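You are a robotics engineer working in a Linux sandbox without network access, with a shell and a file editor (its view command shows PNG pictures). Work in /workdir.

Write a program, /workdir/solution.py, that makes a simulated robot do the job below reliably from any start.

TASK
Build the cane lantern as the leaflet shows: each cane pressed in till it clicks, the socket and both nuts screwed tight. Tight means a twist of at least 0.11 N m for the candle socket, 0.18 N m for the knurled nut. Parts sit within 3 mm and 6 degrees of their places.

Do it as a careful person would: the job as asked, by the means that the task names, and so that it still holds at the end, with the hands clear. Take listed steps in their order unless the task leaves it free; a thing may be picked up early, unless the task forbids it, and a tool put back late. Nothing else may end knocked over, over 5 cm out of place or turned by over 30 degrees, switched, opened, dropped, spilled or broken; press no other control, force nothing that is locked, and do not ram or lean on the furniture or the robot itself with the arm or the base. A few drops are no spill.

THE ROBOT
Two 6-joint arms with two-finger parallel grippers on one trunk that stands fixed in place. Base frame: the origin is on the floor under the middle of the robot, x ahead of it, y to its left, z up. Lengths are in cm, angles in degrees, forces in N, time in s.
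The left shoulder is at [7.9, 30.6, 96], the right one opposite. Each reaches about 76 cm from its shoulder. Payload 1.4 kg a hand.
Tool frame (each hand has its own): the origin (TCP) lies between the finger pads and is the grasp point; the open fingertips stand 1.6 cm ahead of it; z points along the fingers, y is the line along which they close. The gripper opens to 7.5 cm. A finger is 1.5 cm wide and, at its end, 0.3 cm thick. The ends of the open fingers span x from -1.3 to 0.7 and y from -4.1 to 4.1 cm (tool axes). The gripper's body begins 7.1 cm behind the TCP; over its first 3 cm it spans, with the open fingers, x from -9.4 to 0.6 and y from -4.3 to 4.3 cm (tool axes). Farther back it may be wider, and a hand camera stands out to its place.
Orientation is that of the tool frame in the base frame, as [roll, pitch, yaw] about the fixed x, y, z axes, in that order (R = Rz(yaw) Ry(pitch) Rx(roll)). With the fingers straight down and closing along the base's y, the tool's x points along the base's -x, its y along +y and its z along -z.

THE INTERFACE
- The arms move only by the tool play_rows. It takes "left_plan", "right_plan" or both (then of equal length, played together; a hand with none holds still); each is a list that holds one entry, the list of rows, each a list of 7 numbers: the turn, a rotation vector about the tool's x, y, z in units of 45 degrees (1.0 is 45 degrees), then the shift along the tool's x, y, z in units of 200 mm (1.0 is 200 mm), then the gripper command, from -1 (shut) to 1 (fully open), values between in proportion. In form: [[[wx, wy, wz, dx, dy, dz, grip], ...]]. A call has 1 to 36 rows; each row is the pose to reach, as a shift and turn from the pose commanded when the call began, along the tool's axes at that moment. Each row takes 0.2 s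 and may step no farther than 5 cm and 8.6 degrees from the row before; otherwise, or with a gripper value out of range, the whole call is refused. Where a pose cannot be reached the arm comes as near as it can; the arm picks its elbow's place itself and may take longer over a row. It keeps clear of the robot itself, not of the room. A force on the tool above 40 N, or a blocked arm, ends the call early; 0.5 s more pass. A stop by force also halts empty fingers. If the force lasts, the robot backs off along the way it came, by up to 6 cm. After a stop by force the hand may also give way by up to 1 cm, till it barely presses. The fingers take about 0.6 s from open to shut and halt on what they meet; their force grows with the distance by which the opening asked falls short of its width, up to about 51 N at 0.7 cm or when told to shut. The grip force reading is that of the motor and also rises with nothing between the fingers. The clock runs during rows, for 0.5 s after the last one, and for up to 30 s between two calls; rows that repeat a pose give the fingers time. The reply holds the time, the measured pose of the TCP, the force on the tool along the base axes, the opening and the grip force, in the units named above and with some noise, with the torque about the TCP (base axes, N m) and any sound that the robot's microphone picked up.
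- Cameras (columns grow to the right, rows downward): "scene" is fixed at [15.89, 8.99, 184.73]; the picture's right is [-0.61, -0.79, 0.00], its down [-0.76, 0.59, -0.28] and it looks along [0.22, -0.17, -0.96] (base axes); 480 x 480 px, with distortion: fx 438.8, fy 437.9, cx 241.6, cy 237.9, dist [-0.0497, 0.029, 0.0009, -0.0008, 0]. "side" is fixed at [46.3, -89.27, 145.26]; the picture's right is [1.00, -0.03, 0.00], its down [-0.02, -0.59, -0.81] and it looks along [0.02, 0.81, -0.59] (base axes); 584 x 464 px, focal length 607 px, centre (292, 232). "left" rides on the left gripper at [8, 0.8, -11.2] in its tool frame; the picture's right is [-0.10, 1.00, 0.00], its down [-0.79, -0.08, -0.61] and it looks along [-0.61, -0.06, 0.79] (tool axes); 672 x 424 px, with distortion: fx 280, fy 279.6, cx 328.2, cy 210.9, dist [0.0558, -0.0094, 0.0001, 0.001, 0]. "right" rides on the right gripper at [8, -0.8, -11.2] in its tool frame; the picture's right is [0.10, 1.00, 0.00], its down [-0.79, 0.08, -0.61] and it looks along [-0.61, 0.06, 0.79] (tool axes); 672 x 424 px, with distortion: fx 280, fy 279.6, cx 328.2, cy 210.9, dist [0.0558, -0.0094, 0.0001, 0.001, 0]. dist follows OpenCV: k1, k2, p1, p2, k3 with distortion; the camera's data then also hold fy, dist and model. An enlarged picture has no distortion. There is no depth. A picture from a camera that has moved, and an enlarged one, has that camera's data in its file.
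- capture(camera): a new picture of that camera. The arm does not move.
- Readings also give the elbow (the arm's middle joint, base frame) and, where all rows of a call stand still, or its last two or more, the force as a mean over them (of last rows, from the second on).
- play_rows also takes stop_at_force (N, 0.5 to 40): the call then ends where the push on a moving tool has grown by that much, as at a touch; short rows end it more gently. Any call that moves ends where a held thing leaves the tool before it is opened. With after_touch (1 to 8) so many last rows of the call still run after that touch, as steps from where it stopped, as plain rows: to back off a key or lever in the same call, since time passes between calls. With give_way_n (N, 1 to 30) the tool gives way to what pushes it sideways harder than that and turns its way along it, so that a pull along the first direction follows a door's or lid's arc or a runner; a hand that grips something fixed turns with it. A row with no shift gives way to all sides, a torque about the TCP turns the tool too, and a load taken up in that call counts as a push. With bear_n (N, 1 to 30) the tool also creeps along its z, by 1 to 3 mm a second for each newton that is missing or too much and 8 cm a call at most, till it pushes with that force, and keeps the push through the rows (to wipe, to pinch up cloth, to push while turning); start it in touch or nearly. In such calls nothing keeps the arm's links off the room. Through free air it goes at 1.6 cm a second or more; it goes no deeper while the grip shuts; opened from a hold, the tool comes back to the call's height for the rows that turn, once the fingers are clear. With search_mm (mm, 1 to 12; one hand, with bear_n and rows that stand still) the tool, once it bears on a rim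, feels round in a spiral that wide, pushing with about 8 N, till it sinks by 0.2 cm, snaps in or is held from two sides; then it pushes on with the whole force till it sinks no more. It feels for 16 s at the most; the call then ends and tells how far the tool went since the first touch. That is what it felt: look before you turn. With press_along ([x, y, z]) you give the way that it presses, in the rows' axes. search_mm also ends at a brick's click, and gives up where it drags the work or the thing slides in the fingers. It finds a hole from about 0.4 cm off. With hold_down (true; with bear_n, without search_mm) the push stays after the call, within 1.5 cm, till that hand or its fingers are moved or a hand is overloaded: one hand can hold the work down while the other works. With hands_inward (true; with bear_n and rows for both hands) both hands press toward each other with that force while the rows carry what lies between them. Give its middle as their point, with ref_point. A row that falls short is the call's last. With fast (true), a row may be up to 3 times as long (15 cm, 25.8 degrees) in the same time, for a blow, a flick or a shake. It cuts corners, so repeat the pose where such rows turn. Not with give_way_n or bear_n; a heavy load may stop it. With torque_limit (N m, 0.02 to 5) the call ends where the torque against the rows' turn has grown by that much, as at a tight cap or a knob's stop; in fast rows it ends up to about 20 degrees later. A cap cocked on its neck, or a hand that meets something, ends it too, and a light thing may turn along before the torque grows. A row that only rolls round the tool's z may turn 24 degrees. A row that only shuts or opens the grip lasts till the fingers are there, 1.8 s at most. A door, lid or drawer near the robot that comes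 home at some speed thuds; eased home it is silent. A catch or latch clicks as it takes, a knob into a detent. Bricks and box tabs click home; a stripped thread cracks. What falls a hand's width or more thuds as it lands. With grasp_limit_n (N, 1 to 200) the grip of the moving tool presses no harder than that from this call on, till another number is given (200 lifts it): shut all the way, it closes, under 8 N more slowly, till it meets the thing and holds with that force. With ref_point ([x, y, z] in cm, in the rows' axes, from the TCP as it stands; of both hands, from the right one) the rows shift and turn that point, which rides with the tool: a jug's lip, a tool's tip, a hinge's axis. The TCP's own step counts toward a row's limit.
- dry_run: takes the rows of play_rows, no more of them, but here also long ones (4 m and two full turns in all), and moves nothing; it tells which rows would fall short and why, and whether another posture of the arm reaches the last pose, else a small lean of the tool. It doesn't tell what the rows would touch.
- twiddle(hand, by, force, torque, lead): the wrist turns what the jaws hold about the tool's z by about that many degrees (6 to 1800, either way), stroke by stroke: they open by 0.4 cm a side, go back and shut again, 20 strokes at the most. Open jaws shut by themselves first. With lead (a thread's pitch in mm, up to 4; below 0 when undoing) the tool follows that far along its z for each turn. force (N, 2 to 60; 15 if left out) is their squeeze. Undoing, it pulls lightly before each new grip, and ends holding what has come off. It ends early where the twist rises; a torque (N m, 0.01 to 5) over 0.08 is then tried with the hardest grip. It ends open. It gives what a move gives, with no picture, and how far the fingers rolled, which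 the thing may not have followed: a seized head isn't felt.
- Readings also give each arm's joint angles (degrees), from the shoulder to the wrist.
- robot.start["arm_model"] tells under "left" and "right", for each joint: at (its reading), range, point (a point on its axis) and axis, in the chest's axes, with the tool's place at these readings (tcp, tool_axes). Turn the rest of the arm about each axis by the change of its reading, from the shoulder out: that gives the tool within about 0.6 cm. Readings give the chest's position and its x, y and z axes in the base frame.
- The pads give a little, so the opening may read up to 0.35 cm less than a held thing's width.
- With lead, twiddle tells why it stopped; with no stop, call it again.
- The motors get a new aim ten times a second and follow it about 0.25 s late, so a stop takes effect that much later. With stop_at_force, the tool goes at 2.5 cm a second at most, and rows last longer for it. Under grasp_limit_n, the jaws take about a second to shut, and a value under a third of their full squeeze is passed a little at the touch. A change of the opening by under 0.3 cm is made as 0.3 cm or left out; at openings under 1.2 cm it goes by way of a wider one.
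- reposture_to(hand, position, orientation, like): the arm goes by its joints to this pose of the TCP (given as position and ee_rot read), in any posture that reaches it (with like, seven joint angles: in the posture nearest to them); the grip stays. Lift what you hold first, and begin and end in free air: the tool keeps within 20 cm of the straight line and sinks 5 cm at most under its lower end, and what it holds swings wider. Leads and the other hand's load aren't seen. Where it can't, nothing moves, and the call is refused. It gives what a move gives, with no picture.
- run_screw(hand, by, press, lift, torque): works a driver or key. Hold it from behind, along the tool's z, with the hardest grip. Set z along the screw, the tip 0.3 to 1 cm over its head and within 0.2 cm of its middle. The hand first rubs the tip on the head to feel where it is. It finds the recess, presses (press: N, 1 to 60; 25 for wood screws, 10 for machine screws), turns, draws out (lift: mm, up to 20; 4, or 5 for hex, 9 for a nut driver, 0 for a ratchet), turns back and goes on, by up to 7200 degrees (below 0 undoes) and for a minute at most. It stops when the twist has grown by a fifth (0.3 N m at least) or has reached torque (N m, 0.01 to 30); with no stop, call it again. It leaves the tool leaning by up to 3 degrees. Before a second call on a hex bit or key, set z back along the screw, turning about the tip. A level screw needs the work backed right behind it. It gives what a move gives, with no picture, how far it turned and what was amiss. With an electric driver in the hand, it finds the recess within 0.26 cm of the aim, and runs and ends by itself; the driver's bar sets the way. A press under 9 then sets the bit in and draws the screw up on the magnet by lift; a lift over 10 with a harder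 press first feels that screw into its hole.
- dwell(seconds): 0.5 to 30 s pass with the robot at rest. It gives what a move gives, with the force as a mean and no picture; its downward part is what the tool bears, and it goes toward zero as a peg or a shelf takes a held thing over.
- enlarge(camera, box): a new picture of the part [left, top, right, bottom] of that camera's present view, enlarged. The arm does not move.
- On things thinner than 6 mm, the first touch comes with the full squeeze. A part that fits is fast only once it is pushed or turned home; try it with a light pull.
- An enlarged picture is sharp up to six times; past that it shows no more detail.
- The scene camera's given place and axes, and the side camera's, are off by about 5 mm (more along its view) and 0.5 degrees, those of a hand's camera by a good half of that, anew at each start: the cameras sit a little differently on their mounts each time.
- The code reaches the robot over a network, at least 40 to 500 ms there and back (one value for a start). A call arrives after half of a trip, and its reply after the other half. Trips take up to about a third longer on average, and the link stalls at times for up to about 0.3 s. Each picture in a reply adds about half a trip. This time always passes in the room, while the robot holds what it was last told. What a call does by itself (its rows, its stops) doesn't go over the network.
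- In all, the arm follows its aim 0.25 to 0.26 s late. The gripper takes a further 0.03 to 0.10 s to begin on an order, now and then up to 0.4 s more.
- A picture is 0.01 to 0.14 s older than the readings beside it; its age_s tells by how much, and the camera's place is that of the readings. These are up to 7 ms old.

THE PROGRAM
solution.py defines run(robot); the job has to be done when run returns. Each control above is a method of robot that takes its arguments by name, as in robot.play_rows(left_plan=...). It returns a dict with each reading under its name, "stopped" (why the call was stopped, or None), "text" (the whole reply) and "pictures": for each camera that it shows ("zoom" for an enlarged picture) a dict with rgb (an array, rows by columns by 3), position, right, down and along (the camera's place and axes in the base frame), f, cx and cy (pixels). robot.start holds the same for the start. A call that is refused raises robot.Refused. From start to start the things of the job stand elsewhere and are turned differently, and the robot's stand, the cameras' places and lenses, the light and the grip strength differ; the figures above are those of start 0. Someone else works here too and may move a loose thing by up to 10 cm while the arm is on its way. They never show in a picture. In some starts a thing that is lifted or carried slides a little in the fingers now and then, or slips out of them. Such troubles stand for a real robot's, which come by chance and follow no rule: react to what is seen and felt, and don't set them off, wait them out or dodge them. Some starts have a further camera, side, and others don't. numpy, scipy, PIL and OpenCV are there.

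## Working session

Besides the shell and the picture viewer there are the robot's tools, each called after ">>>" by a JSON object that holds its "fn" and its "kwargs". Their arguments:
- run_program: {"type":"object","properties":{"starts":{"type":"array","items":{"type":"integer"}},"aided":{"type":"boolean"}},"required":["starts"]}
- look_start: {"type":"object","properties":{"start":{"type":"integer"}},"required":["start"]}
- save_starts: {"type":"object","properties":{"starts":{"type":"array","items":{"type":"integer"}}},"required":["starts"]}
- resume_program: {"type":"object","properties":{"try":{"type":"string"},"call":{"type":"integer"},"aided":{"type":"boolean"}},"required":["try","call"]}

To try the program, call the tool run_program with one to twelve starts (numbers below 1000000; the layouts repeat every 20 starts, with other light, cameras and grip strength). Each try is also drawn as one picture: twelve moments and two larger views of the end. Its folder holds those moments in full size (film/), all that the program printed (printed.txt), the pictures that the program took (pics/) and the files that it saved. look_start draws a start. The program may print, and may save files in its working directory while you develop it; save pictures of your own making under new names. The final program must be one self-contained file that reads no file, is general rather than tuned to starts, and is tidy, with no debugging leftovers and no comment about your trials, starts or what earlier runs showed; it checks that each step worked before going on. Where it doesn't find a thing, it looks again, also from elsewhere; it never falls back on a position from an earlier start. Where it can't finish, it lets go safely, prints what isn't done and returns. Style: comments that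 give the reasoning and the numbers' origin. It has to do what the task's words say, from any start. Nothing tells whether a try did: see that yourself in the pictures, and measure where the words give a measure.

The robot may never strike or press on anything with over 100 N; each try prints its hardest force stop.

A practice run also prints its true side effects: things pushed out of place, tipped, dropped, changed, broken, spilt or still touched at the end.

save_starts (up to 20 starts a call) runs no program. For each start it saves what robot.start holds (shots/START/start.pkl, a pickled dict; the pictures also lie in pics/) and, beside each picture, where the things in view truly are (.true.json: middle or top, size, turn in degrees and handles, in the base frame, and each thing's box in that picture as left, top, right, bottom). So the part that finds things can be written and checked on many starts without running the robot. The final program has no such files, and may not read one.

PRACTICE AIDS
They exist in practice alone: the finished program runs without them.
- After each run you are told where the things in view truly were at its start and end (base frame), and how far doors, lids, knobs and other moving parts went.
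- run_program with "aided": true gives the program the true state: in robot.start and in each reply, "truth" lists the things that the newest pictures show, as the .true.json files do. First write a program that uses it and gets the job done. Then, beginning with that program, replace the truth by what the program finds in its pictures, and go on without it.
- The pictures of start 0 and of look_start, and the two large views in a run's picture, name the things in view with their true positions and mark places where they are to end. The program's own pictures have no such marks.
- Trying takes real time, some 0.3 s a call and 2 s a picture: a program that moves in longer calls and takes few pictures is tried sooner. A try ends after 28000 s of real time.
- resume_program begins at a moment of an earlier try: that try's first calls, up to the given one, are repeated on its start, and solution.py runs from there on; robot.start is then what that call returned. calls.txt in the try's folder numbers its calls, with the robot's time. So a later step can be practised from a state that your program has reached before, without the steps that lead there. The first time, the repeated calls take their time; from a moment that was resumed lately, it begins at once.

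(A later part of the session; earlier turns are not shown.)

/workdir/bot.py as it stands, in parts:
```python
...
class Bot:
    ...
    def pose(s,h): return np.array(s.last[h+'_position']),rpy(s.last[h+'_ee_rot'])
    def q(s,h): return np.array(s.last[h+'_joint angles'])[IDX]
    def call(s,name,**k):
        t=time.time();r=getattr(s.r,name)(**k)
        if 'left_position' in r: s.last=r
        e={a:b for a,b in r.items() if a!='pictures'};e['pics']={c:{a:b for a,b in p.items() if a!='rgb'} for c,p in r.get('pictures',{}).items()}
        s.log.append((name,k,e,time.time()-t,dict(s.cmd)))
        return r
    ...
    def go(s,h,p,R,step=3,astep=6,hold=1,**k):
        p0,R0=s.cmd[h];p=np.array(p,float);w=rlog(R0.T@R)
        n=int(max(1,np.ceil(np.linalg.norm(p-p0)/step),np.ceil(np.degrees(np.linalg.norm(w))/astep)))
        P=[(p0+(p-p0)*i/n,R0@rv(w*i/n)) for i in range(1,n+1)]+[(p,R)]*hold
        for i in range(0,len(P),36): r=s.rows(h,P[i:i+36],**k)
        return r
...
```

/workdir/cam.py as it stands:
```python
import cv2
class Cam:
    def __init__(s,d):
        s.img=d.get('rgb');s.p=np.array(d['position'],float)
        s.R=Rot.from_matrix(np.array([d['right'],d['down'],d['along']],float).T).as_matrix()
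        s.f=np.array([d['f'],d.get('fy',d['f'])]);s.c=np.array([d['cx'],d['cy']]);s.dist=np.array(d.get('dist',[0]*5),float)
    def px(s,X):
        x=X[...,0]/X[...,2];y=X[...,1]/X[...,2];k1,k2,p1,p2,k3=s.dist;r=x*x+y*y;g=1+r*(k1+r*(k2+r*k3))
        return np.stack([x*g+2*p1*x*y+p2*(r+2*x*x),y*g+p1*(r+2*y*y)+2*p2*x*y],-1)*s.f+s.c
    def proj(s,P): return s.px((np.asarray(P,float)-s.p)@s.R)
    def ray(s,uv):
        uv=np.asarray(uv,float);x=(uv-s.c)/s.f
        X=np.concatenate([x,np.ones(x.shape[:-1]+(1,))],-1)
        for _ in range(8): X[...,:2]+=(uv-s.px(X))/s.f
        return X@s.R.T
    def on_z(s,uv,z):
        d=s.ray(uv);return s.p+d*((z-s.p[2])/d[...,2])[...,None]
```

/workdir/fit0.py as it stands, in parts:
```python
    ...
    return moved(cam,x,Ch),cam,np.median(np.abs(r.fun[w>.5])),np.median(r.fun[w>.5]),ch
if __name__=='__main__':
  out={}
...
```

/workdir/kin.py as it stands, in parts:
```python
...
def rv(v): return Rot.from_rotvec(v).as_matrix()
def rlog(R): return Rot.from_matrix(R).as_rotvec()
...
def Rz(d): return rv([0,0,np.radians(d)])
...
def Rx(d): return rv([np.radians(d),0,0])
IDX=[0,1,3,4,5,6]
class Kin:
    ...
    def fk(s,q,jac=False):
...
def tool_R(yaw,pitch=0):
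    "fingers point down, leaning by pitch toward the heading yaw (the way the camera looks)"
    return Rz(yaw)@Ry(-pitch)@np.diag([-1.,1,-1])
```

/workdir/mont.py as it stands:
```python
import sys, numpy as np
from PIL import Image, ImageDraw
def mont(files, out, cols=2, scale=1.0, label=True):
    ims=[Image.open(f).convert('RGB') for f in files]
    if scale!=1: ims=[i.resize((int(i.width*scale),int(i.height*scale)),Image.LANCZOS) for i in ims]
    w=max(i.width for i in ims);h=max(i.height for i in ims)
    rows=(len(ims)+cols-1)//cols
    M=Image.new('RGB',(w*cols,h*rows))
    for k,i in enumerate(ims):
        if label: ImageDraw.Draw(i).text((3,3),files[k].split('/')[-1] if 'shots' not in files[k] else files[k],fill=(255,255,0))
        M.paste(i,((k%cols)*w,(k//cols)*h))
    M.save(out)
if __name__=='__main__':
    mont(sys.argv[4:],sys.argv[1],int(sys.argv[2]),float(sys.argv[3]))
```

```bash
cd /workdir; cat > fit1.py <<'EOF'
from fit0 import *
np.set_printoptions(precision=2,suppress=True,linewidth=200)
out=pickle.load(open('tmp/fits.pkl','rb'))
def grav(K,q):
    p,R,J,P=K.fk(q,True);A=J[3:].T
    # rough link masses at joint points
    pts=[(P[2],1.0,2),(P[3],.7,3),(P[4],.4,4),(P[5]+(p-P[5])*.3,.8,6)]
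    tau=np.zeros(6)
    for c,m,n in pts:
        for i in range(n): tau[i]+=A[i]@np.cross((c-P[i])/100,[0,0,-9.8*m])
    return tau
for mode in ('off','off+mount','off+mount+grav'):
  print(mode)
  for run,(data,st) in out.items():
    for h in('right','left'):
        K=Kin(st,h);D=[d for d in data if d['h']==h]
        for d in D: d['q']=np.array(d['r'][h+'_joint angles'])[IDX];d['tau']=grav(K,d['q']);d['T0']=K.fk(d['q'])
        def res(x):
            o=[]
            for d in D:
                p1,R1=K.fk(d['q']+x[:6]+x[16:22]*d['tau']);p0,R0=d['T0'];Q=R1@R0.T
                c0=d['cam0'];c=d['cam']
                pc=p1+Q@(c0['p']-p0)+R1@x[6:9];Rc=R1@rv(np.radians(x[9:12]))@R0.T@c0['R']
                C=d['C'];G=Rz(x[15]);pm=C+G@(c['p']-C)*(1+x[14])+np.r_[x[12:14],x[22]];Rm=G@c['R']
                # error as seen at the object
                e=np.degrees(rlog(Rc@Rm.T));o.append(np.r_[pc+Rc@Rm.T@(C-pm)-C,e])
            return np.array(o)
        sig=np.r_[[5]*6,[.3 if 'mount' in mode else 1e-4]*3,[.4 if 'mount' in mode else 1e-4]*3,.03,.03,.03,.3,[1 if 'grav' in mode else 1e-5]*6,.1]
        r=least_squares(lambda x:np.r_[(res(x)/[.05,.05,.05,.15,.15,.15]).ravel(),x/sig],np.zeros(23));x=r.x
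        print(run,h,'rms',res(x).std(0),'off',x[:6],'mount',x[6:12],'scale %.3f dz %.2f'%(x[14],x[22]),'g',x[17:21])
EOF
python3 fit1.py
```

```text
off
004_start0 right rms [0.13 0.09 0.08 0.35 0.09 0.08] off [-0.33 -1.26  1.59 -1.55 -0.58  5.25] mount [ 0.  0. -0. -0. -0. -0.] scale -0.045 dz 0.06 g [ 0. -0. -0. -0.]
004_start0 left rms [0.25 0.14 0.18 0.15 0.1  0.11] off [ 0.27 -1.33  1.1  -2.84 -0.28 -2.32] mount [ 0.  0.  0. -0. -0. -0.] scale -0.059 dz 1.14 g [ 0. -0. -0. -0.]
004_start1 right rms [0.11 0.1  0.07 0.28 0.27 0.1 ] off [-0.86 -0.37  1.11  0.08 -0.56  1.07] mount [-0. -0.  0.  0. -0.  0.] scale -0.025 dz -0.10 g [ 0.  0.  0. -0.]
004_start1 left rms [0.12 0.12 0.04 0.28 0.14 0.11] off [-0.43 -0.08  0.52  0.25 -0.46 -3.87] mount [-0.  0. -0. -0. -0. -0.] scale -0.029 dz -0.31 g [-0.  0.  0.  0.]
004_start20 right rms [0.11 0.09 0.07 0.26 0.13 0.09] off [-0.44 -1.02  1.44 -1.66 -0.48  5.49] mount [ 0.  0. -0. -0. -0. -0.] scale -0.039 dz -0.04 g [ 0. -0. -0. -0.]
004_start20 left rms [0.12 0.11 0.2  0.12 0.06 0.08] off [ 0.65 -1.36  1.14 -3.01 -0.2  -1.83] mount [ 0. -0.  0. -0. -0.  0.] scale -0.045 dz 0.43 g [ 0. -0. -0. -0.]
off+mount
004_start0 right rms [0.04 0.06 0.05 0.1  0.1  0.08] off [-0.52 -0.83  1.45 -1.56 -0.63  5.05] mount [ 0.27  0.2  -0.22  0.06 -0.47 -0.11] scale -0.039 dz -0.04 g [ 0. -0. -0. -0.]
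004_start0 left rms [0.12 0.12 0.18 0.22 0.16 0.11] off [ 0.5  -1.17  0.79 -2.53 -0.21 -1.63] mount [ 0.68  0.07  0.63 -0.32 -0.48 -0.12] scale -0.052 dz 0.33 g [ 0. -0. -0.  0.]
004_start1 right rms [0.05 0.06 0.06 0.1  0.13 0.1 ] off [-0.62  0.03  0.44  0.67 -0.47  1.84] mount [ 0.13  0.03  0.12  0.42 -0.47  0.05] scale -0.031 dz -0.01 g [-0.  0.  0. -0.]
004_start1 left rms [0.06 0.09 0.05 0.08 0.12 0.11] off [-0.36  0.06  0.42  0.29 -0.52 -2.84] mount [ 0.03  0.02 -0.28 -0.32 -0.19  0.03] scale -0.028 dz -0.09 g [-0.  0.  0. -0.]
004_start20 right rms [0.05 0.07 0.04 0.1  0.11 0.09] off [-0.6  -0.69  1.41 -1.75 -0.51  5.02] mount [ 0.17  0.13 -0.22 -0.09 -0.35 -0.03] scale -0.035 dz -0.08 g [ 0.  0.  0. -0.]
004_start20 left rms [0.11 0.12 0.19 0.21 0.15 0.09] off [ 0.59 -1.15  0.79 -2.67 -0.26 -1.46] mount [ 0.16 -0.12  0.37 -0.25 -0.42  0.04] scale -0.053 dz 0.31 g [ 0. -0. -0.  0.]
off+mount+grav
004_start0 right rms [0.03 0.06 0.03 0.12 0.11 0.08] off [-0.56 -1.96  1.11 -1.27 -0.67  4.92] mount [ 0.31  0.2  -0.07  0.04 -0.45 -0.08] scale -0.038 dz 0.07 g [0.09 0.03 0.63 0.46]
004_start0 left rms [0.09 0.08 0.08 0.23 0.3  0.13] off [ 0.45 -4.69  4.05 -3.11 -0.34 -1.91] mount [ 0.75  0.08  0.55 -0.33 -0.46 -0.06] scale -0.044 dz 0.33 g [ 0.23 -0.3   0.11  2.27]
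004_start1 right rms [0.05 0.07 0.06 0.09 0.12 0.11] off [-0.61  0.24 -1.06  0.69 -0.45  1.81] mount [ 0.1   0.03  0.09  0.39 -0.39  0.06] scale -0.033 dz 0.03 g [-0.01  0.28 -0.26 -0.91]
004_start1 left rms [0.04 0.08 0.03 0.06 0.13 0.11] off [-0.32  0.98 -1.63  0.62 -0.46 -2.83] mount [ 0.08  0.03 -0.26 -0.28 -0.24  0.02] scale -0.025 dz -0.10 g [-0.07  0.28  0.53 -0.44]
004_start20 right rms [0.03 0.07 0.02 0.11 0.1  0.09] off [-0.62 -1.6  -0.03 -1.36 -0.52  4.89] mount [ 0.21  0.12 -0.05 -0.13 -0.33 -0.03] scale -0.035 dz 0.04 g [0.08 0.21 0.61 0.08]
004_start20 left rms [0.09 0.08 0.08 0.23 0.3  0.11] off [ 0.53 -4.7   4.22 -3.18 -0.38 -1.75] mount [ 0.25 -0.12  0.31 -0.25 -0.41  0.06] scale -0.043 dz 0.32 g [ 0.24 -0.36  0.34  2.36]
```

```bash
cd /workdir
cat > exp3.py <<'EOF'
def run(robot):
    T={t['name']:np.array(t['centre']) for t in robot.start['truth']};out={}
    F=T['lantern foot'];a=np.radians(93);d=np.array([np.cos(a),np.sin(a),0])*6.2
    things={'post':(F-d+[0,0,.5],5.5),'post2':(F+d+[0,0,.5],5.5),'foot':(F-[0,0,3.5],9),'stud':(F-[0,0,3],2),'socket':(T['candle socket'],3),'candle':(T['short candle'],3),'glass':(T['lantern glass'],5),'ring':(T['lantern ring'],9),'cane':(np.array([54.7,-39,78.5]),5),'rack':(np.array([49,-39,78]),13),'nut':(np.array([63,21,75]),7)}
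    for cam in('side','scene'):
        c=Cam(robot.start['pictures'][cam])
        for k,(P,r) in things.items():
            uv=c.proj(P);w=r*c.f[0]/np.linalg.norm(P-c.p)
            out[cam,k]=robot.enlarge(camera=cam,box=[int(v) for v in np.r_[np.maximum(uv-w,0),np.minimum(uv+w,c.img.shape[1::-1])]])['pictures']['zoom']
    pickle.dump(out,open('data.pkl','wb'))
EOF
cat kin.py cam.py bot.py exp3.py > solution.py
```

```text
(no output)
```

>>> {"fn": "run_program", "kwargs": {"starts": [0], "aided": true}}

```text
start 0: the program ran to its end; ended at 6 s after 22 calls; force stops 0; side effects: none; picture: runs/005_start0/film.png
truly, at the start (base frame, cm): lantern foot middle [51.2, -14.7, 79.0], turned 93.0 degrees; short candle middle [34.9, -6.6, 75.9], turned 107.0 degrees; lantern glass middle [35.3, -20.3, 77.8], turned 59.0 degrees; lantern ring middle [50.6, 6.3, 74.7], turned -74.0 degrees; candle socket middle [61.5, -27.8, 75.5], turned -55.0 degrees; lantern cane middle [39.5, 23.0, 78.7], turned -90.0 degrees; lantern cane middle [43.3, 23.0, 78.7], turned -90.0 degrees; lantern cane middle [47.1, 23.0, 78.7], turned -90.0 degrees; lantern cane middle [50.9, 23.0, 78.7], turned -90.0 degrees; lantern cane middle [54.7, 23.0, 78.7], turned -90.0 degrees; lantern cane middle [58.5, 23.0, 78.7], turned -90.0 degrees; lantern cane middle [39.5, -39.0, 78.7], turned -90.0 degrees; lantern cane middle [43.3, -39.0, 78.7], turned -90.0 degrees; lantern cane middle [47.1, -39.0, 78.7], turned -90.0 degrees; lantern cane middle [50.9, -39.0, 78.7], turned -90.0 degrees; lantern cane middle [54.7, -39.0, 78.7], turned -90.0 degrees
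truly, at the end (base frame, cm): lantern foot middle [51.2, -14.7, 79.0], turned 93.0 degrees; short candle middle [34.9, -6.6, 75.9], turned 107.0 degrees; lantern glass middle [35.3, -20.3, 77.8], turned 59.0 degrees; lantern ring middle [50.6, 6.3, 74.7], turned -74.0 degrees; candle socket middle [61.5, -27.8, 75.5], turned -55.0 degrees; lantern cane middle [39.5, 23.0, 78.7], turned -90.0 degrees; lantern cane middle [43.3, 23.0, 78.7], turned -90.0 degrees; lantern cane middle [47.1, 23.0, 78.7], turned -90.0 degrees; lantern cane middle [50.9, 23.0, 78.7], turned -90.0 degrees; lantern cane middle [54.7, 23.0, 78.7], turned -90.0 degrees; lantern cane middle [58.5, 23.0, 78.7], turned -90.0 degrees; lantern cane middle [39.5, -39.0, 78.7], turned -90.0 degrees; lantern cane middle [43.3, -39.0, 78.7], turned -90.0 degrees; lantern cane middle [47.1, -39.0, 78.7], turned -90.0 degrees; lantern cane middle [50.9, -39.0, 78.7], turned -90.0 degrees; lantern cane middle [54.7, -39.0, 78.7], turned -90.0 degrees
```

```bash
cd /workdir; cat > meas.py <<'EOF'
from kin import *
exec(open('cam.py').read())
import pickle
def vplane(c,P,r,z0,z1,s=100,gain=1.8):
    u=np.cross(P-c.p,[0,0,1.]);u/=np.linalg.norm(u)
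    U,Z=np.meshgrid(np.arange(-r,r,1/s),np.arange(z1,z0,-1/s))
    X=np.r_[P[:2],0]+U[...,None]*u;X[...,2]=Z+74
    uv=c.proj(X).astype(np.float32);im=cv2.remap(c.img,uv[...,0],uv[...,1],cv2.INTER_CUBIC)
    im=np.clip(im*gain,0,255).astype(np.uint8).copy()
    for x in np.arange(-int(r*2)/2,r,.5):
        for z in np.arange(np.ceil(z0*2)/2,z1,.5):
            cv2.circle(im,(int(round((x+r)*s)),int(round((z1-z)*s))),2 if x==int(x) and z==int(z) else 1,(255,255,255) if x else (255,0,0),-1)
    for z in range(int(np.ceil(z0)),int(z1)+1): cv2.putText(im,str(z),(2,int((z1-z)*s)+4),0,.5,(255,255,0),1)
    return im
def row(ims):
    h=max(i.shape[0] for i in ims);return np.hstack([np.pad(i,((0,h-i.shape[0]),(0,4),(0,0))) for i in ims])
def save(f,im): cv2.imwrite(f,im[...,::-1])
if __name__=='__main__':
    D=pickle.load(open('runs/005_start0/data.pkl','rb'))
    import fit0
    F=np.array([51.2,-14.7,75.6])
    c,c0,e,m,ch=fit0.fit(D['side','foot'],F,93,True,6.2,.47,.08);print(c.p-c0.p,e,m)
    # only shift: where the foot's middle appears
    sh=c0.on_z(c.proj(F),75.6)-F;print(sh)
    def C(k): x=Cam(D['side',k]);x.p=x.p-sh;return x
    a=np.radians(93);d=np.array([np.cos(a),np.sin(a),0])*6.2
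    A=vplane(C('post'),F-d,1.5,0,11,80);B=vplane(C('cane'),np.array([54.7,-39,76]),1.5,-2,9.5,80)
    G=vplane(C('glass'),np.array([35.3,-20.3,76]),3.5,-2,10,75)
    S=vplane(C('socket'),np.array([61.5,-27.8,76]),3,-2.5,5,80);Cn=vplane(C('candle'),np.array([34.9,-6.6,76]),2,-1.5,5,80);St=vplane(C('stud'),F,1.5,0,3.5,80)
    save('tmp/a.png',row([A,B,G,S,np.vstack([Cn,np.pad(St,((0,0),(0,80),(0,0)))])]))
    save('tmp/b.png',row([np.clip(D['side','nut']['rgb']*1.8,0,255).astype(np.uint8),D['scene','nut']['rgb'],D['scene','socket']['rgb']]))
EOF
python3 meas.py
```

```text
[-0.21633879 -0.15392332 -0.30657594] 0.4033072832291684 0.4033072832291684
[-0.09301327  0.57012614  0.        ]
```

View /workdir/tmp/a.png

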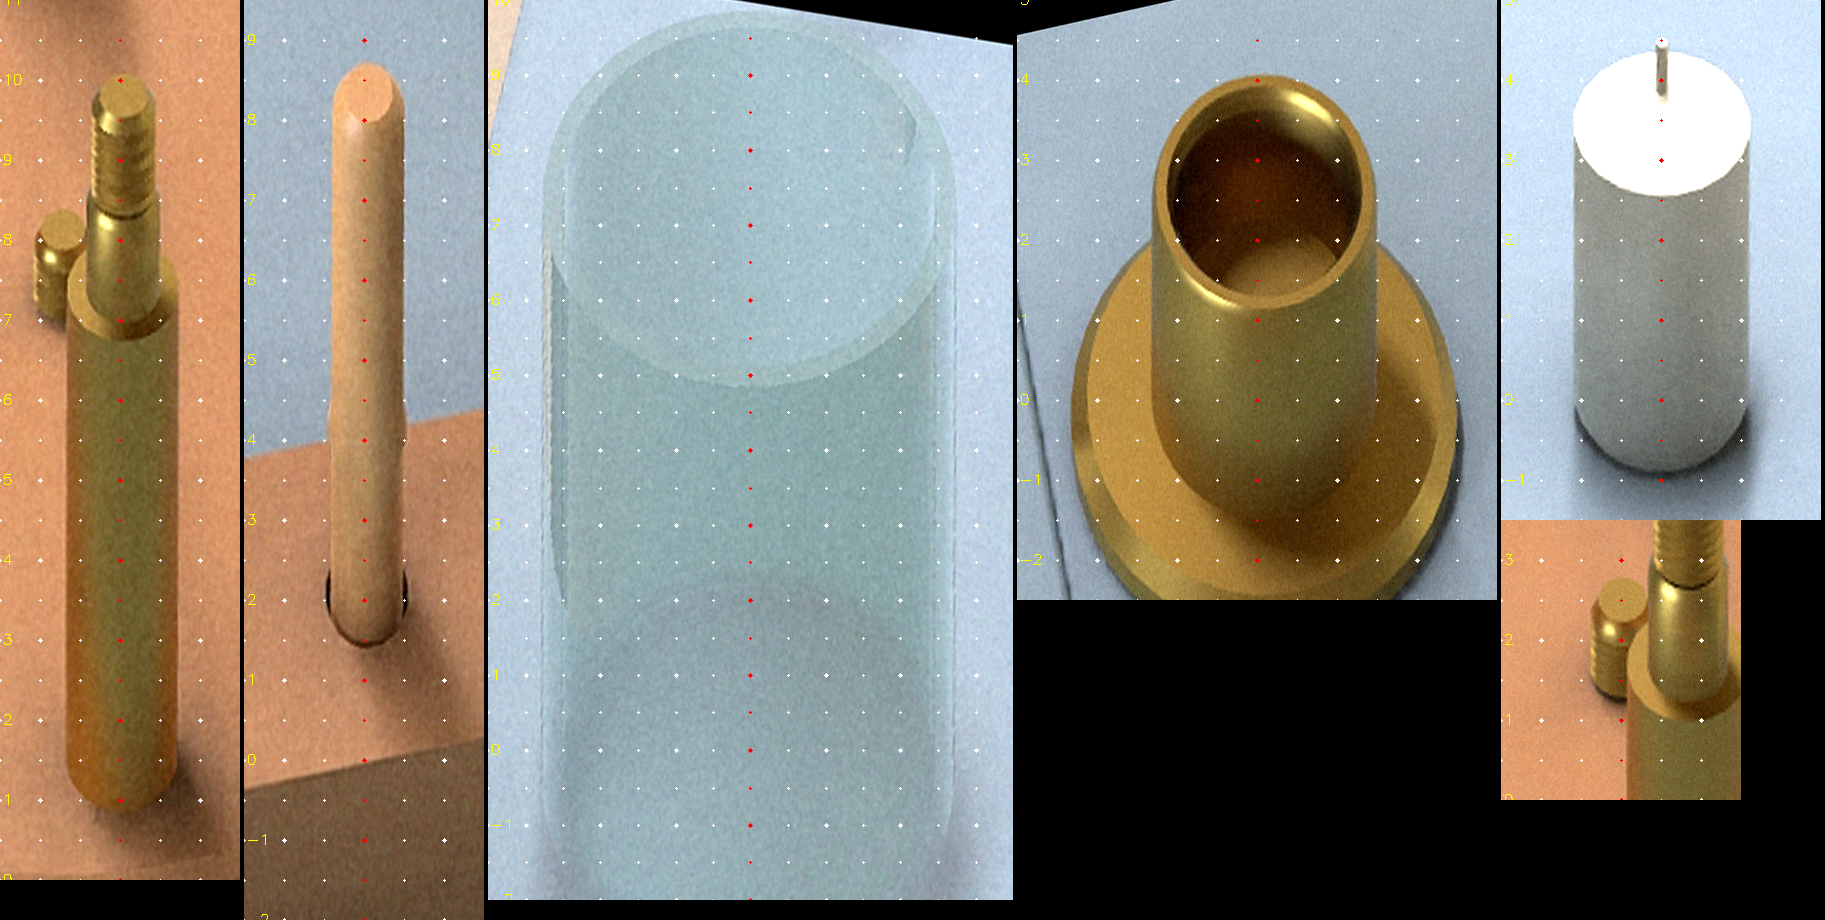

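View /workdir/tmp/b.png

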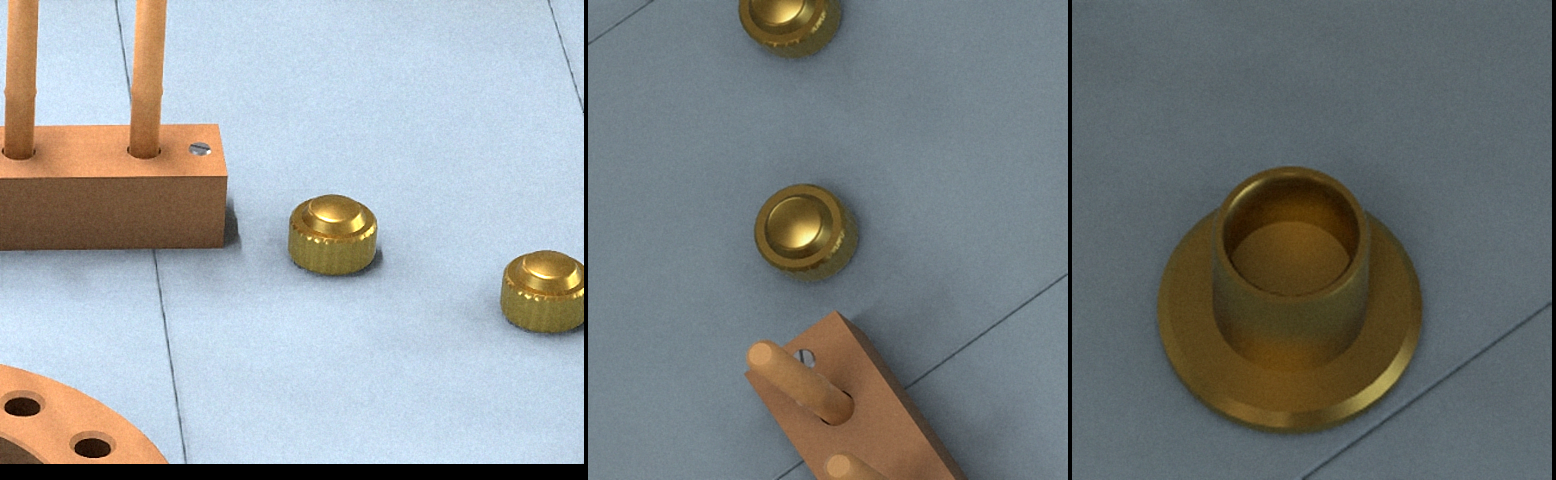

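```bash
cd /workdir
cat > exp4.py <<'EOF'
def run(robot):
    b=Bot(robot);out={}
    def z(cam,P,r,k):
        c=Cam(robot.start['pictures'][cam]);uv=c.proj(P);w=r*c.f[0]/np.linalg.norm(P-c.p)
        out[k]=(robot.enlarge(camera=cam,box=[int(v) for v in np.r_[np.maximum(uv-w,0),np.minimum(uv+w,c.img.shape[1::-1])]])['pictures']['zoom'],b.last)
    h='right'
    b.go(h,[42,-50,92],tool_R(-20),hold=2)
    for g in(1,0,-.6,-1):
        b.grip[h]=g;b.go(h,*b.cmd[h],hold=4);print(g,b.last['right_width'],b.last['right_grasp_force'])
        out['tip',g]=(robot.enlarge(camera=h,box=[210,130,440,275])['pictures']['zoom'],b.last)
    b.go(h,[42,-50,92],Rx(-35)@tool_R(0),hold=2)
    b.go(h,[42,-50,92],tool_R(0),hold=2)
    z('side',np.array([45,-50,96]),9,'side0')
    b.go(h,[42,-50,92],tool_R(80),hold=2)
    z('side',np.array([42,-50,95]),7,'side90')
    pickle.dump(out,open('data.pkl','wb'))
EOF
sed -i '/Rx(-35)/d' exp4.py; sed -i 's/-50,9/-36,9/g' exp4.py
cat kin.py cam.py bot.py exp4.py > solution.py
```

```text
(no output)
```

>>> {"fn": "run_program", "kwargs": {"starts": [0]}}

```text
start 0: the program ran to its end; ended at 18 s after 13 calls; force stops 0; side effects: none; picture: runs/006_start0/film.png
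truly, at the start (base frame, cm): lantern foot middle [51.2, -14.7, 79.0], turned 93.0 degrees; short candle middle [34.9, -6.6, 75.9], turned 107.0 degrees; lantern glass middle [35.3, -20.3, 77.8], turned 59.0 degrees; lantern ring middle [50.6, 6.3, 74.7], turned -74.0 degrees; candle socket middle [61.5, -27.8, 75.5], turned -55.0 degrees; lantern cane middle [39.5, 23.0, 78.7], turned -90.0 degrees; lantern cane middle [43.3, 23.0, 78.7], turned -90.0 degrees; lantern cane middle [47.1, 23.0, 78.7], turned -90.0 degrees; lantern cane middle [50.9, 23.0, 78.7], turned -90.0 degrees; lantern cane middle [54.7, 23.0, 78.7], turned -90.0 degrees; lantern cane middle [58.5, 23.0, 78.7], turned -90.0 degrees; lantern cane middle [39.5, -39.0, 78.7], turned -90.0 degrees; lantern cane middle [43.3, -39.0, 78.7], turned -90.0 degrees; lantern cane middle [47.1, -39.0, 78.7], turned -90.0 degrees; lantern cane middle [50.9, -39.0, 78.7], turned -90.0 degrees; lantern cane middle [54.7, -39.0, 78.7], turned -90.0 degrees
truly, at the end (base frame, cm): lantern foot middle [51.2, -14.7, 79.0], turned 93.0 degrees; short candle middle [34.9, -6.6, 75.9], turned 107.0 degrees; lantern glass middle [35.3, -20.3, 77.8], turned 59.0 degrees; lantern ring middle [50.6, 6.3, 74.7], turned -74.0 degrees; candle socket middle [61.5, -27.8, 75.5], turned -55.0 degrees; lantern cane middle [39.5, 23.0, 78.7], turned -90.0 degrees; lantern cane middle [43.3, 23.0, 78.7], turned -90.0 degrees; lantern cane middle [47.1, 23.0, 78.7], turned -90.0 degrees; lantern cane middle [50.9, 23.0, 78.7], turned -90.0 degrees; lantern cane middle [54.7, 23.0, 78.7], turned -90.0 degrees; lantern cane middle [58.5, 23.0, 78.7], turned -90.0 degrees; lantern cane middle [39.5, -39.0, 78.7], turned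 -90.0 degrees; lantern cane middle [43.3, -39.0, 78.7], turned -90.0 degrees; lantern cane middle [47.1, -39.0, 78.7], turned -90.0 degrees; lantern cane middle [50.9, -39.0, 78.7], turned -90.0 degrees; lantern cane middle [54.7, -39.0, 78.7], turned -90.0 degrees
1 7.5 0.1
0 3.81 0.1
-0.6 1.5 0.0
-1 0.0 39.4
```

```bash
cd /workdir; python3 mont.py tmp/a.png 3 1 runs/006_start0/pics/*zoom.png
```

```text
(no output)
```

View /workdir/tmp/a.png

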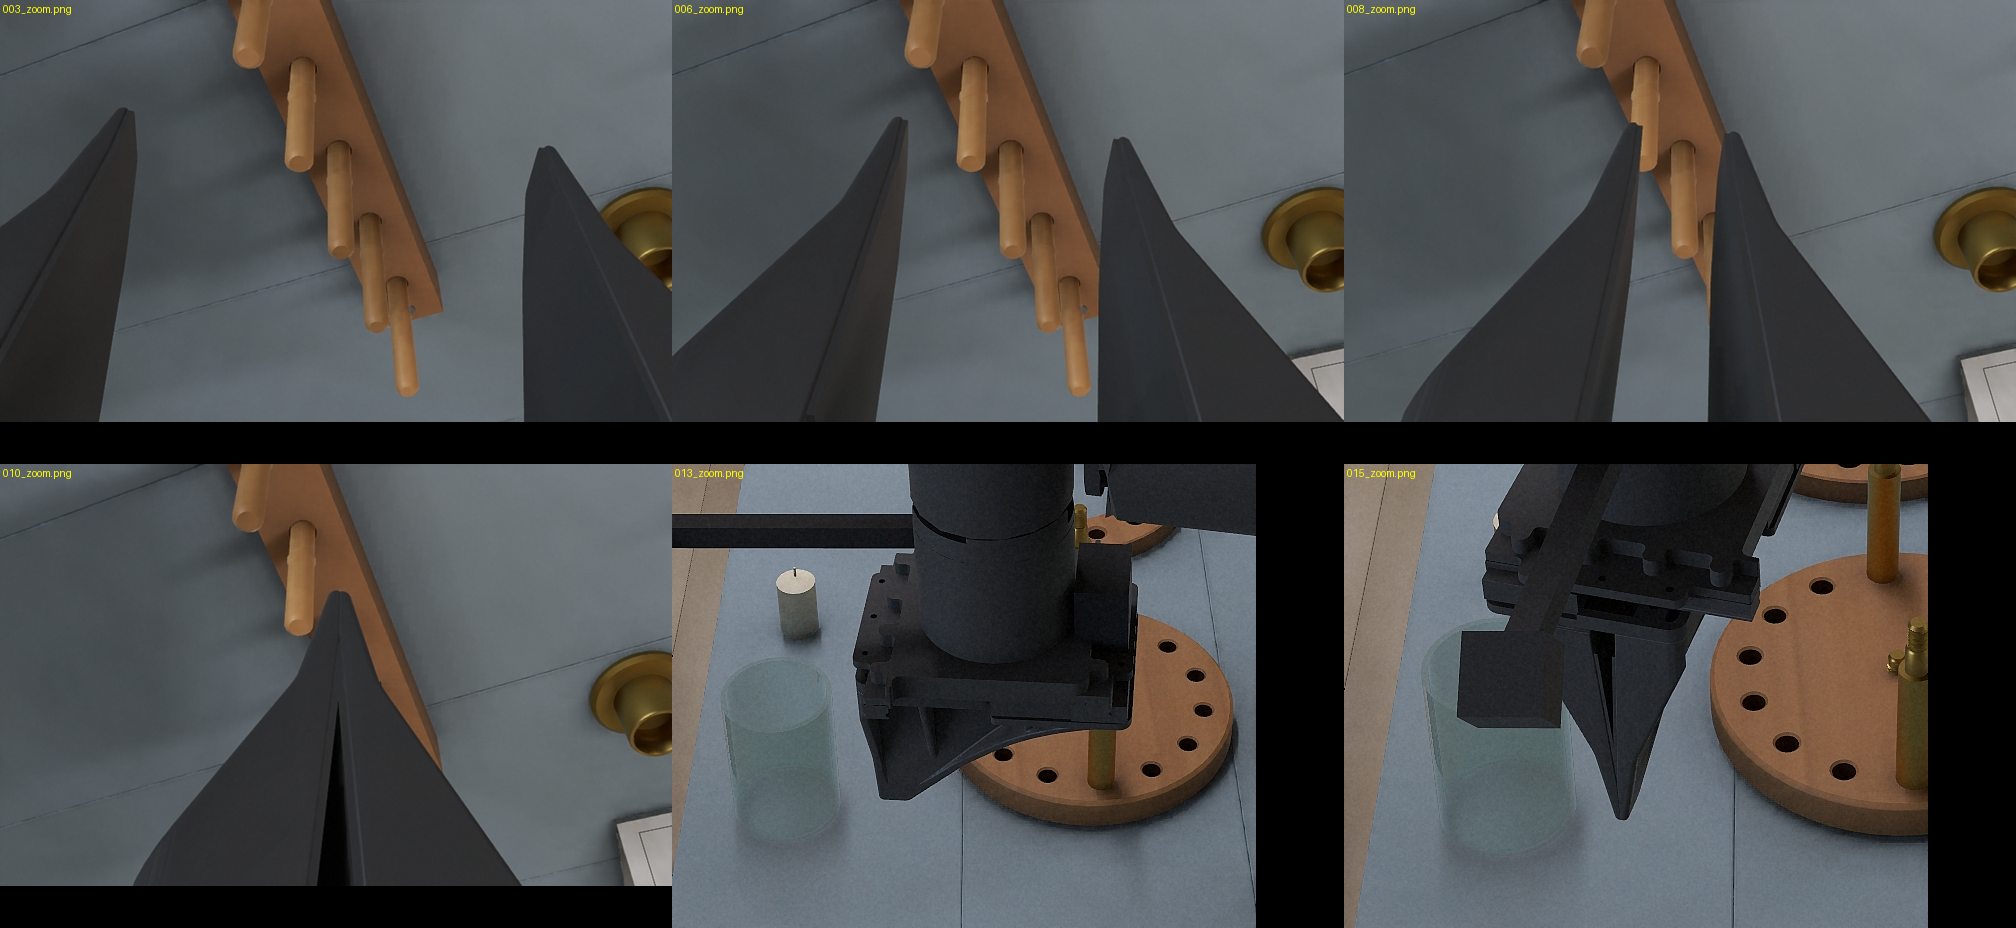

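```bash
cd /workdir; cat > exp5.py <<'EOF'
def run(robot):
    b=Bot(robot);h='right';b.grip[h]=-1
    f=open('out.txt','w')
    def sh(tag):
        p,R=b.pose(h);pc,Rc=b.cmd[h];K=b.K[h];q=b.q(h);J=K.fk(q,True)[2]
        dq=np.degrees(np.linalg.solve(J,np.r_[pc-p,rlog(Rc@R.T)]));F=np.array(b.last.get(h+'_mean force',b.last[h+'_contact_force']));M=np.array(b.last[h+'_moment'])
        tau=J.T@np.r_[F/100,M]
        print(tag,b.last['time'],p,np.round(pc-p,2),'dq',np.round(dq,2),'F',F,'tau',np.round(tau,2),b.last['stopped'],file=f)
    for pitch in(10,30):
        R=tool_R(0,pitch)
        b.go(h,[47,-29,92],R);b.go(h,[47,-29,78],R,hold=2);sh('above')
        for z in(77,76,75.5,75,74.5,74,73.5,73):
            r=b.go(h,[47,-29,z],R,step=.3,hold=3);sh(z)
            if r['stopped'] or b.last[h+'_contact_force'][2]>25:break
        b.call('dwell',seconds=2);sh('dwell')
        b.go(h,[47,-29,78],R,step=1,hold=2);sh('up')
    R=tool_R(0,10);b.go(h,[47,-29,78],R,hold=2);sh('above')
    r=b.go(h,[47,-29,74],R,step=.25,hold=0,stop_at_force=4);sh('stop4');print(r['text'],file=f)
    b.cmd[h]=b.pose(h);r=b.go(h,*b.cmd[h],hold=10,bear_n=15);sh('bear');print(r['text'],file=f)
    b.call('dwell',seconds=1);sh('dwell')
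    b.cmd[h]=b.pose(h);b.go(h,[47,-29,80],R,hold=2);sh('up')
EOF
cat kin.py cam.py bot.py exp5.py > solution.py
```

```text
(no output)
```

>>> {"fn": "run_program", "kwargs": {"starts": [0]}}

```text
start 0: the program ran to its end; ended at 57 s after 29 calls; force stops 0; side effects: none; picture: runs/007_start0/film.png
truly, at the start (base frame, cm): lantern foot middle [51.2, -14.7, 79.0], turned 93.0 degrees; short candle middle [34.9, -6.6, 75.9], turned 107.0 degrees; lantern glass middle [35.3, -20.3, 77.8], turned 59.0 degrees; lantern ring middle [50.6, 6.3, 74.7], turned -74.0 degrees; candle socket middle [61.5, -27.8, 75.5], turned -55.0 degrees; lantern cane middle [39.5, 23.0, 78.7], turned -90.0 degrees; lantern cane middle [43.3, 23.0, 78.7], turned -90.0 degrees; lantern cane middle [47.1, 23.0, 78.7], turned -90.0 degrees; lantern cane middle [50.9, 23.0, 78.7], turned -90.0 degrees; lantern cane middle [54.7, 23.0, 78.7], turned -90.0 degrees; lantern cane middle [58.5, 23.0, 78.7], turned -90.0 degrees; lantern cane middle [39.5, -39.0, 78.7], turned -90.0 degrees; lantern cane middle [43.3, -39.0, 78.7], turned -90.0 degrees; lantern cane middle [47.1, -39.0, 78.7], turned -90.0 degrees; lantern cane middle [50.9, -39.0, 78.7], turned -90.0 degrees; lantern cane middle [54.7, -39.0, 78.7], turned -90.0 degrees
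truly, at the end (base frame, cm): lantern foot middle [51.2, -14.7, 79.0], turned 93.0 degrees; short candle middle [34.9, -6.6, 75.9], turned 107.0 degrees; lantern glass middle [35.3, -20.3, 77.8], turned 59.0 degrees; lantern ring middle [50.6, 6.3, 74.7], turned -74.0 degrees; candle socket middle [61.5, -27.8, 75.5], turned -55.0 degrees; lantern cane middle [39.5, 23.0, 78.7], turned -90.0 degrees; lantern cane middle [43.3, 23.0, 78.7], turned -90.0 degrees; lantern cane middle [47.1, 23.0, 78.7], turned -90.0 degrees; lantern cane middle [50.9, 23.0, 78.7], turned -90.0 degrees; lantern cane middle [54.7, 23.0, 78.7], turned -90.0 degrees; lantern cane middle [58.5, 23.0, 78.7], turned -90.0 degrees; lantern cane middle [39.5, -39.0, 78.7], turned -90.0 degrees; lantern cane middle [43.3, -39.0, 78.7], turned -90.0 degrees; lantern cane middle [47.1, -39.0, 78.7], turned -90.0 degrees; lantern cane middle [50.9, -39.0, 78.7], turned -90.0 degrees; lantern cane middle [54.7, -39.0, 78.7], turned -90.0 degrees
```

```bash
cd /workdir; grep -v '^left\|^chest' runs/007_start0/out.txt
```

```text
above 5.5 [ 47.28 -28.93  78.27] [-0.28 -0.07 -0.27] dq [ 0.06  0.02  0.68 -0.39  0.44  0.26] F [0.46 0.06 1.34] tau [ 0.06 -0.59 -0.44 -0.09 -0.04 -0.03] None
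77 7.6 [ 47.15 -28.94  77.36] [-0.15 -0.06 -0.36] dq [ 0.07  0.31  0.4  -0.5   0.44  0.27] F [-1.45 -0.06  1.08] tau [ 0.02 -0.15  0.32  0.36 -0.01 -0.03] None
76 9.7 [ 47.17 -28.93  76.41] [-0.17 -0.07 -0.41] dq [ 0.06  0.43  0.31 -0.44  0.44  0.25] F [ 0.47 -0.32  1.13] tau [-0.13 -0.54 -0.42 -0.12  0.05 -0.02] None
75.5 11.3 [ 47.18 -28.96  75.84] [-0.18 -0.04 -0.34] dq [ 0.1   0.26  0.45 -0.5   0.45  0.3 ] F [-0.35  0.13  1.64] tau [ 0.05 -0.57 -0.2   0.09 -0.06  0.02] None
75 13.0 [ 47.28 -28.97  75.53] [-0.28 -0.03 -0.53] dq [ 0.12  0.41  0.7  -0.8   0.45  0.31] F [-0.06 -0.38  2.11] tau [-0.15 -0.79 -0.39  0.04  0.05 -0.02] None
74.5 14.7 [ 47.28 -28.96  75.5 ] [-0.28 -0.04 -1.  ] dq [ 0.1   1.01  0.86 -1.56  0.45  0.3 ] F [-0.71 -0.1   4.57] tau [-0.02 -1.62 -0.63  0.2  -0.02 -0.01] None
74 16.4 [ 47.28 -28.94  75.45] [-0.28 -0.06 -1.45] dq [ 0.08  1.58  1.01 -2.29  0.44  0.27] F [-0.27 -0.37  7.38] tau [-0.13 -2.8  -1.37  0.11  0.05 -0.03] None
73.5 18.1 [ 47.28 -28.95  75.44] [-0.28 -0.05 -1.94] dq [ 0.09  2.22  1.17 -3.08  0.45  0.28] F [-2.67 -0.06  9.11] tau [ 0.03 -3.01 -0.8   0.67 -0.05 -0.02] None
73 19.8 [ 47.28 -28.95  75.4 ] [-0.28 -0.05 -2.4 ] dq [ 0.09  2.81  1.32 -3.82  0.45  0.28] F [-3.33 -0.53 12.26] tau [-0.16 -4.13 -1.2   0.82 -0.04 -0.02] None
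dwell 22.4 [ 47.28 -28.95  75.4 ] [-0.28 -0.05 -2.4 ] dq [ 0.09  2.81  1.32 -3.82  0.45  0.28] F [-2.99 -0.22 11.84] tau [-0.06 -4.   -1.22  0.76 -0.05  0.01] None
up 24.5 [ 46.75 -28.91  77.6 ] [ 0.25 -0.09  0.4 ] dq [ 0.03 -0.48 -0.2   0.09  0.45  0.22] F [-0.48 -0.01 -2.07] tau [ 0.    0.87  0.6   0.09 -0.04  0.01] None
above 28.4 [ 47.12 -29.05  78.4 ] [-0.12  0.05 -0.4 ] dq [ 0.08  0.57  0.17 -0.43  0.03  0.07] F [1.06 0.18 1.36] tau [ 0.01 -0.71 -0.78 -0.35  0.03  0.04] None
77 30.5 [ 47.18 -28.99  77.28] [-0.18 -0.01 -0.28] dq [ 0.    0.22  0.49 -0.61  0.05  0.09] F [-1.44 -0.32  1.31] tau [-0.07 -0.25  0.25  0.21 -0.01 -0.04] None
76 32.6 [ 47.15 -28.96  76.4 ] [-0.15 -0.04 -0.4 ] dq [-0.05  0.52  0.31 -0.63  0.02  0.05] F [-0.18 -0.1   1.54] tau [-0.05 -0.52 -0.26 -0.04  0.03 -0.  ] None
75.5 34.3 [ 47.18 -28.96  75.95] [-0.18 -0.04 -0.45] dq [-0.04  0.57  0.39 -0.76  0.02  0.05] F [ 0.4  -0.31  1.14] tau [-0.15 -0.49 -0.41 -0.14  0.05  0.01] None
75 36.0 [ 47.17 -28.98  75.39] [-0.17 -0.02 -0.39] dq [-0.01  0.5   0.33 -0.63  0.04  0.08] F [ 0.1  -0.31  1.56] tau [-0.14 -0.62 -0.41 -0.14  0.02  0.02] None
74.5 37.6 [ 47.15 -29.    75.32] [-0.15  0.   -0.82] dq [ 0.    1.28  0.36 -1.44 -0.    0.01] F [-2.62 -0.54  5.75] tau [-0.17 -1.67 -0.24  0.17  0.07 -0.05] None
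74 39.3 [ 47.15 -29.03  75.28] [-0.15  0.03 -1.28] dq [ 0.05  2.13  0.33 -2.16  0.02  0.05] F [-4.04 -0.06 10.51] tau [-0.01 -3.18 -0.73  0.15  0.05 -0.01] None
73.5 41.0 [ 47.17 -29.    75.25] [-0.17  0.   -1.75] dq [ 0.    2.92  0.48 -3.1  -0.    0.01] F [-7.29 -0.44 14.16] tau [-0.09 -4.01 -0.3   0.53  0.03 -0.03] None
73 42.7 [ 47.18 -28.99  75.21] [-0.18 -0.01 -2.21] dq [-0.01  3.71  0.59 -4.01 -0.01 -0.01] F [-9.32 -0.42 18.83] tau [-0.05 -5.4  -0.56  0.61  0.01 -0.03] None
dwell 45.4 [ 47.18 -28.99  75.21] [-0.18 -0.01 -2.21] dq [-0.01  3.71  0.59 -4.01 -0.01 -0.01] F [-9.53 -0.31 18.32] tau [-0.02 -5.16 -0.35  0.7  -0.01 -0.01] None
up 47.5 [ 46.95 -28.99  77.75] [ 0.05 -0.01  0.25] dq [-0.   -0.45  0.11  0.04  0.06  0.08] F [-0.76  0.02 -1.89] tau [ 0.07  0.86  0.78  0.31 -0.01 -0.05] None
above 49.4 [ 47.13 -28.94  78.2 ] [-0.13 -0.06 -0.2 ] dq [-0.08  0.38 -0.16  0.28 -0.01  0.02] F [-4.51 -0.33  0.53] tau [-0.08  0.53  1.51  1.03  0.03 -0.02] None
stop4 51.1 [ 47.06 -28.97  77.45] [-0.06 -0.03 -3.45] dq [-0.08  3.97  1.97 -5.94 -0.1   0.02] F [ 4.7  0.3 -0.5] tau [ 0.09 -0.63 -1.63 -1.1   0.03 -0.01] stopped in row 5 (right hand): the force on the tool changed by as much as was asked; the commanded pose now lies on the row's line, as far along as the tool got
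time: 51.1
right_position: [47.06, -28.97, 77.45]
right_ee_rot: [-179.9, 10.0, -179.9]
right_contact_force: [4.7, 0.3, -0.5]
right_moment: [-0.06, 0.05, 0.01]
right_width: 0.0
right_grasp_force: 39.2
right_joint angles: [1.4, 42.8, 0.0, 93.4, 33.9, 90.3, 1.3]
right_elbow: [25.9, -29.51, 115.39]
right joints allow a turn about the tool's z of: [120.0, -120.0]
stopped in row 5 (right hand): the force on the tool changed by as much as was asked; the commanded pose now lies on the row's line, as far along as the tool got
bear 54.0 [ 47.41 -28.93  75.39] [-0.35 -0.04  2.06] dq [-0.03 -3.95  1.9   1.16  0.01 -0.04] F [-6.85 -0.38  8.09] tau [-0.07 -1.79  1.01  1.7   0.   -0.03] None
time: 54.0
right_position: [47.41, -28.93, 75.39]
right_ee_rot: [-179.9, 9.1, -179.9]
right_contact_force: [-6.6, 0.2, 13.5]
right_mean force: [-6.85, -0.38, 8.09]
right_moment: [0.03, -0.02, 0.02]
right_width: 0.0
right_grasp_force: 39.7
right_joint angles: [1.4, 46.7, 0.0, 91.7, 32.6, 90.3, 1.3]
right_elbow: [27.22, -29.49, 114.08]
right joints allow a turn about the tool's z of: [120.0, -120.0]
dwell 55.6 [ 47.41 -28.93  75.39] [-0.35 -0.04  2.06] dq [-0.03 -3.94  1.88  1.16  0.01 -0.04] F [-6.120e+00  1.000e-02  1.302e+01] tau [ 0.07 -3.91 -0.31  1.53  0.   -0.01] None
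up 57.1 [ 47.06 -29.02  77.08] [-0.06  0.02  2.92] dq [ 0.03 -3.62 -1.2   4.82  0.02  0.12] F [ 3.71  0.15 -1.89] tau [ 0.03  0.05 -1.01 -0.9   0.02  0.  ] None
```

```bash
cd /workdir
cat > t2.py <<'EOF'
from meas import *
ims=[]
for i in (0,2,4,6,9,13,18,19):
    s=pickle.load(open(f'shots/{i}/start.pkl','rb'));c=Cam(s['pictures']['scene'])
    X,Y=np.meshgrid(np.arange(90,15,-.25),np.arange(70,-65,-.25),indexing='ij')
    uv=c.proj(np.stack([X,Y,0*X+75.5],-1)).astype(np.float32);im=cv2.remap(c.img,uv[...,0],uv[...,1],cv2.INTER_LINEAR)
    L=np.log(cv2.GaussianBlur(im.astype(np.float32),(0,0),1)+8);warm=L[...,0]-L[...,2];green=L[...,1]-(L[...,0]+L[...,2])/2
    m=np.median(green[100:200,150:400]);w=np.median(warm[100:200,150:400]);print(i,m,w)
    g=lambda a:np.repeat(np.clip(a,0,255).astype(np.uint8)[...,None],3,2)
    ims.append(np.hstack([im,g(60+(warm-w)*300),g(100+(green-m)*2500)]))
save('tmp/a.png',cv2.resize(np.vstack(ims),None,fx=.8,fy=.8,interpolation=cv2.INTER_AREA))
EOF
python3 t2.py
```

```text
0 0.019047976 -0.15131211
2 0.04477167 -0.07687926
4 0.023563623 -0.026605606
6 0.021748543 -0.07615471
9 0.025671959 -0.013081074
13 0.022149324 -0.059072495
18 0.040536642 -0.16855311
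19 0.018526554 0.013614893
```

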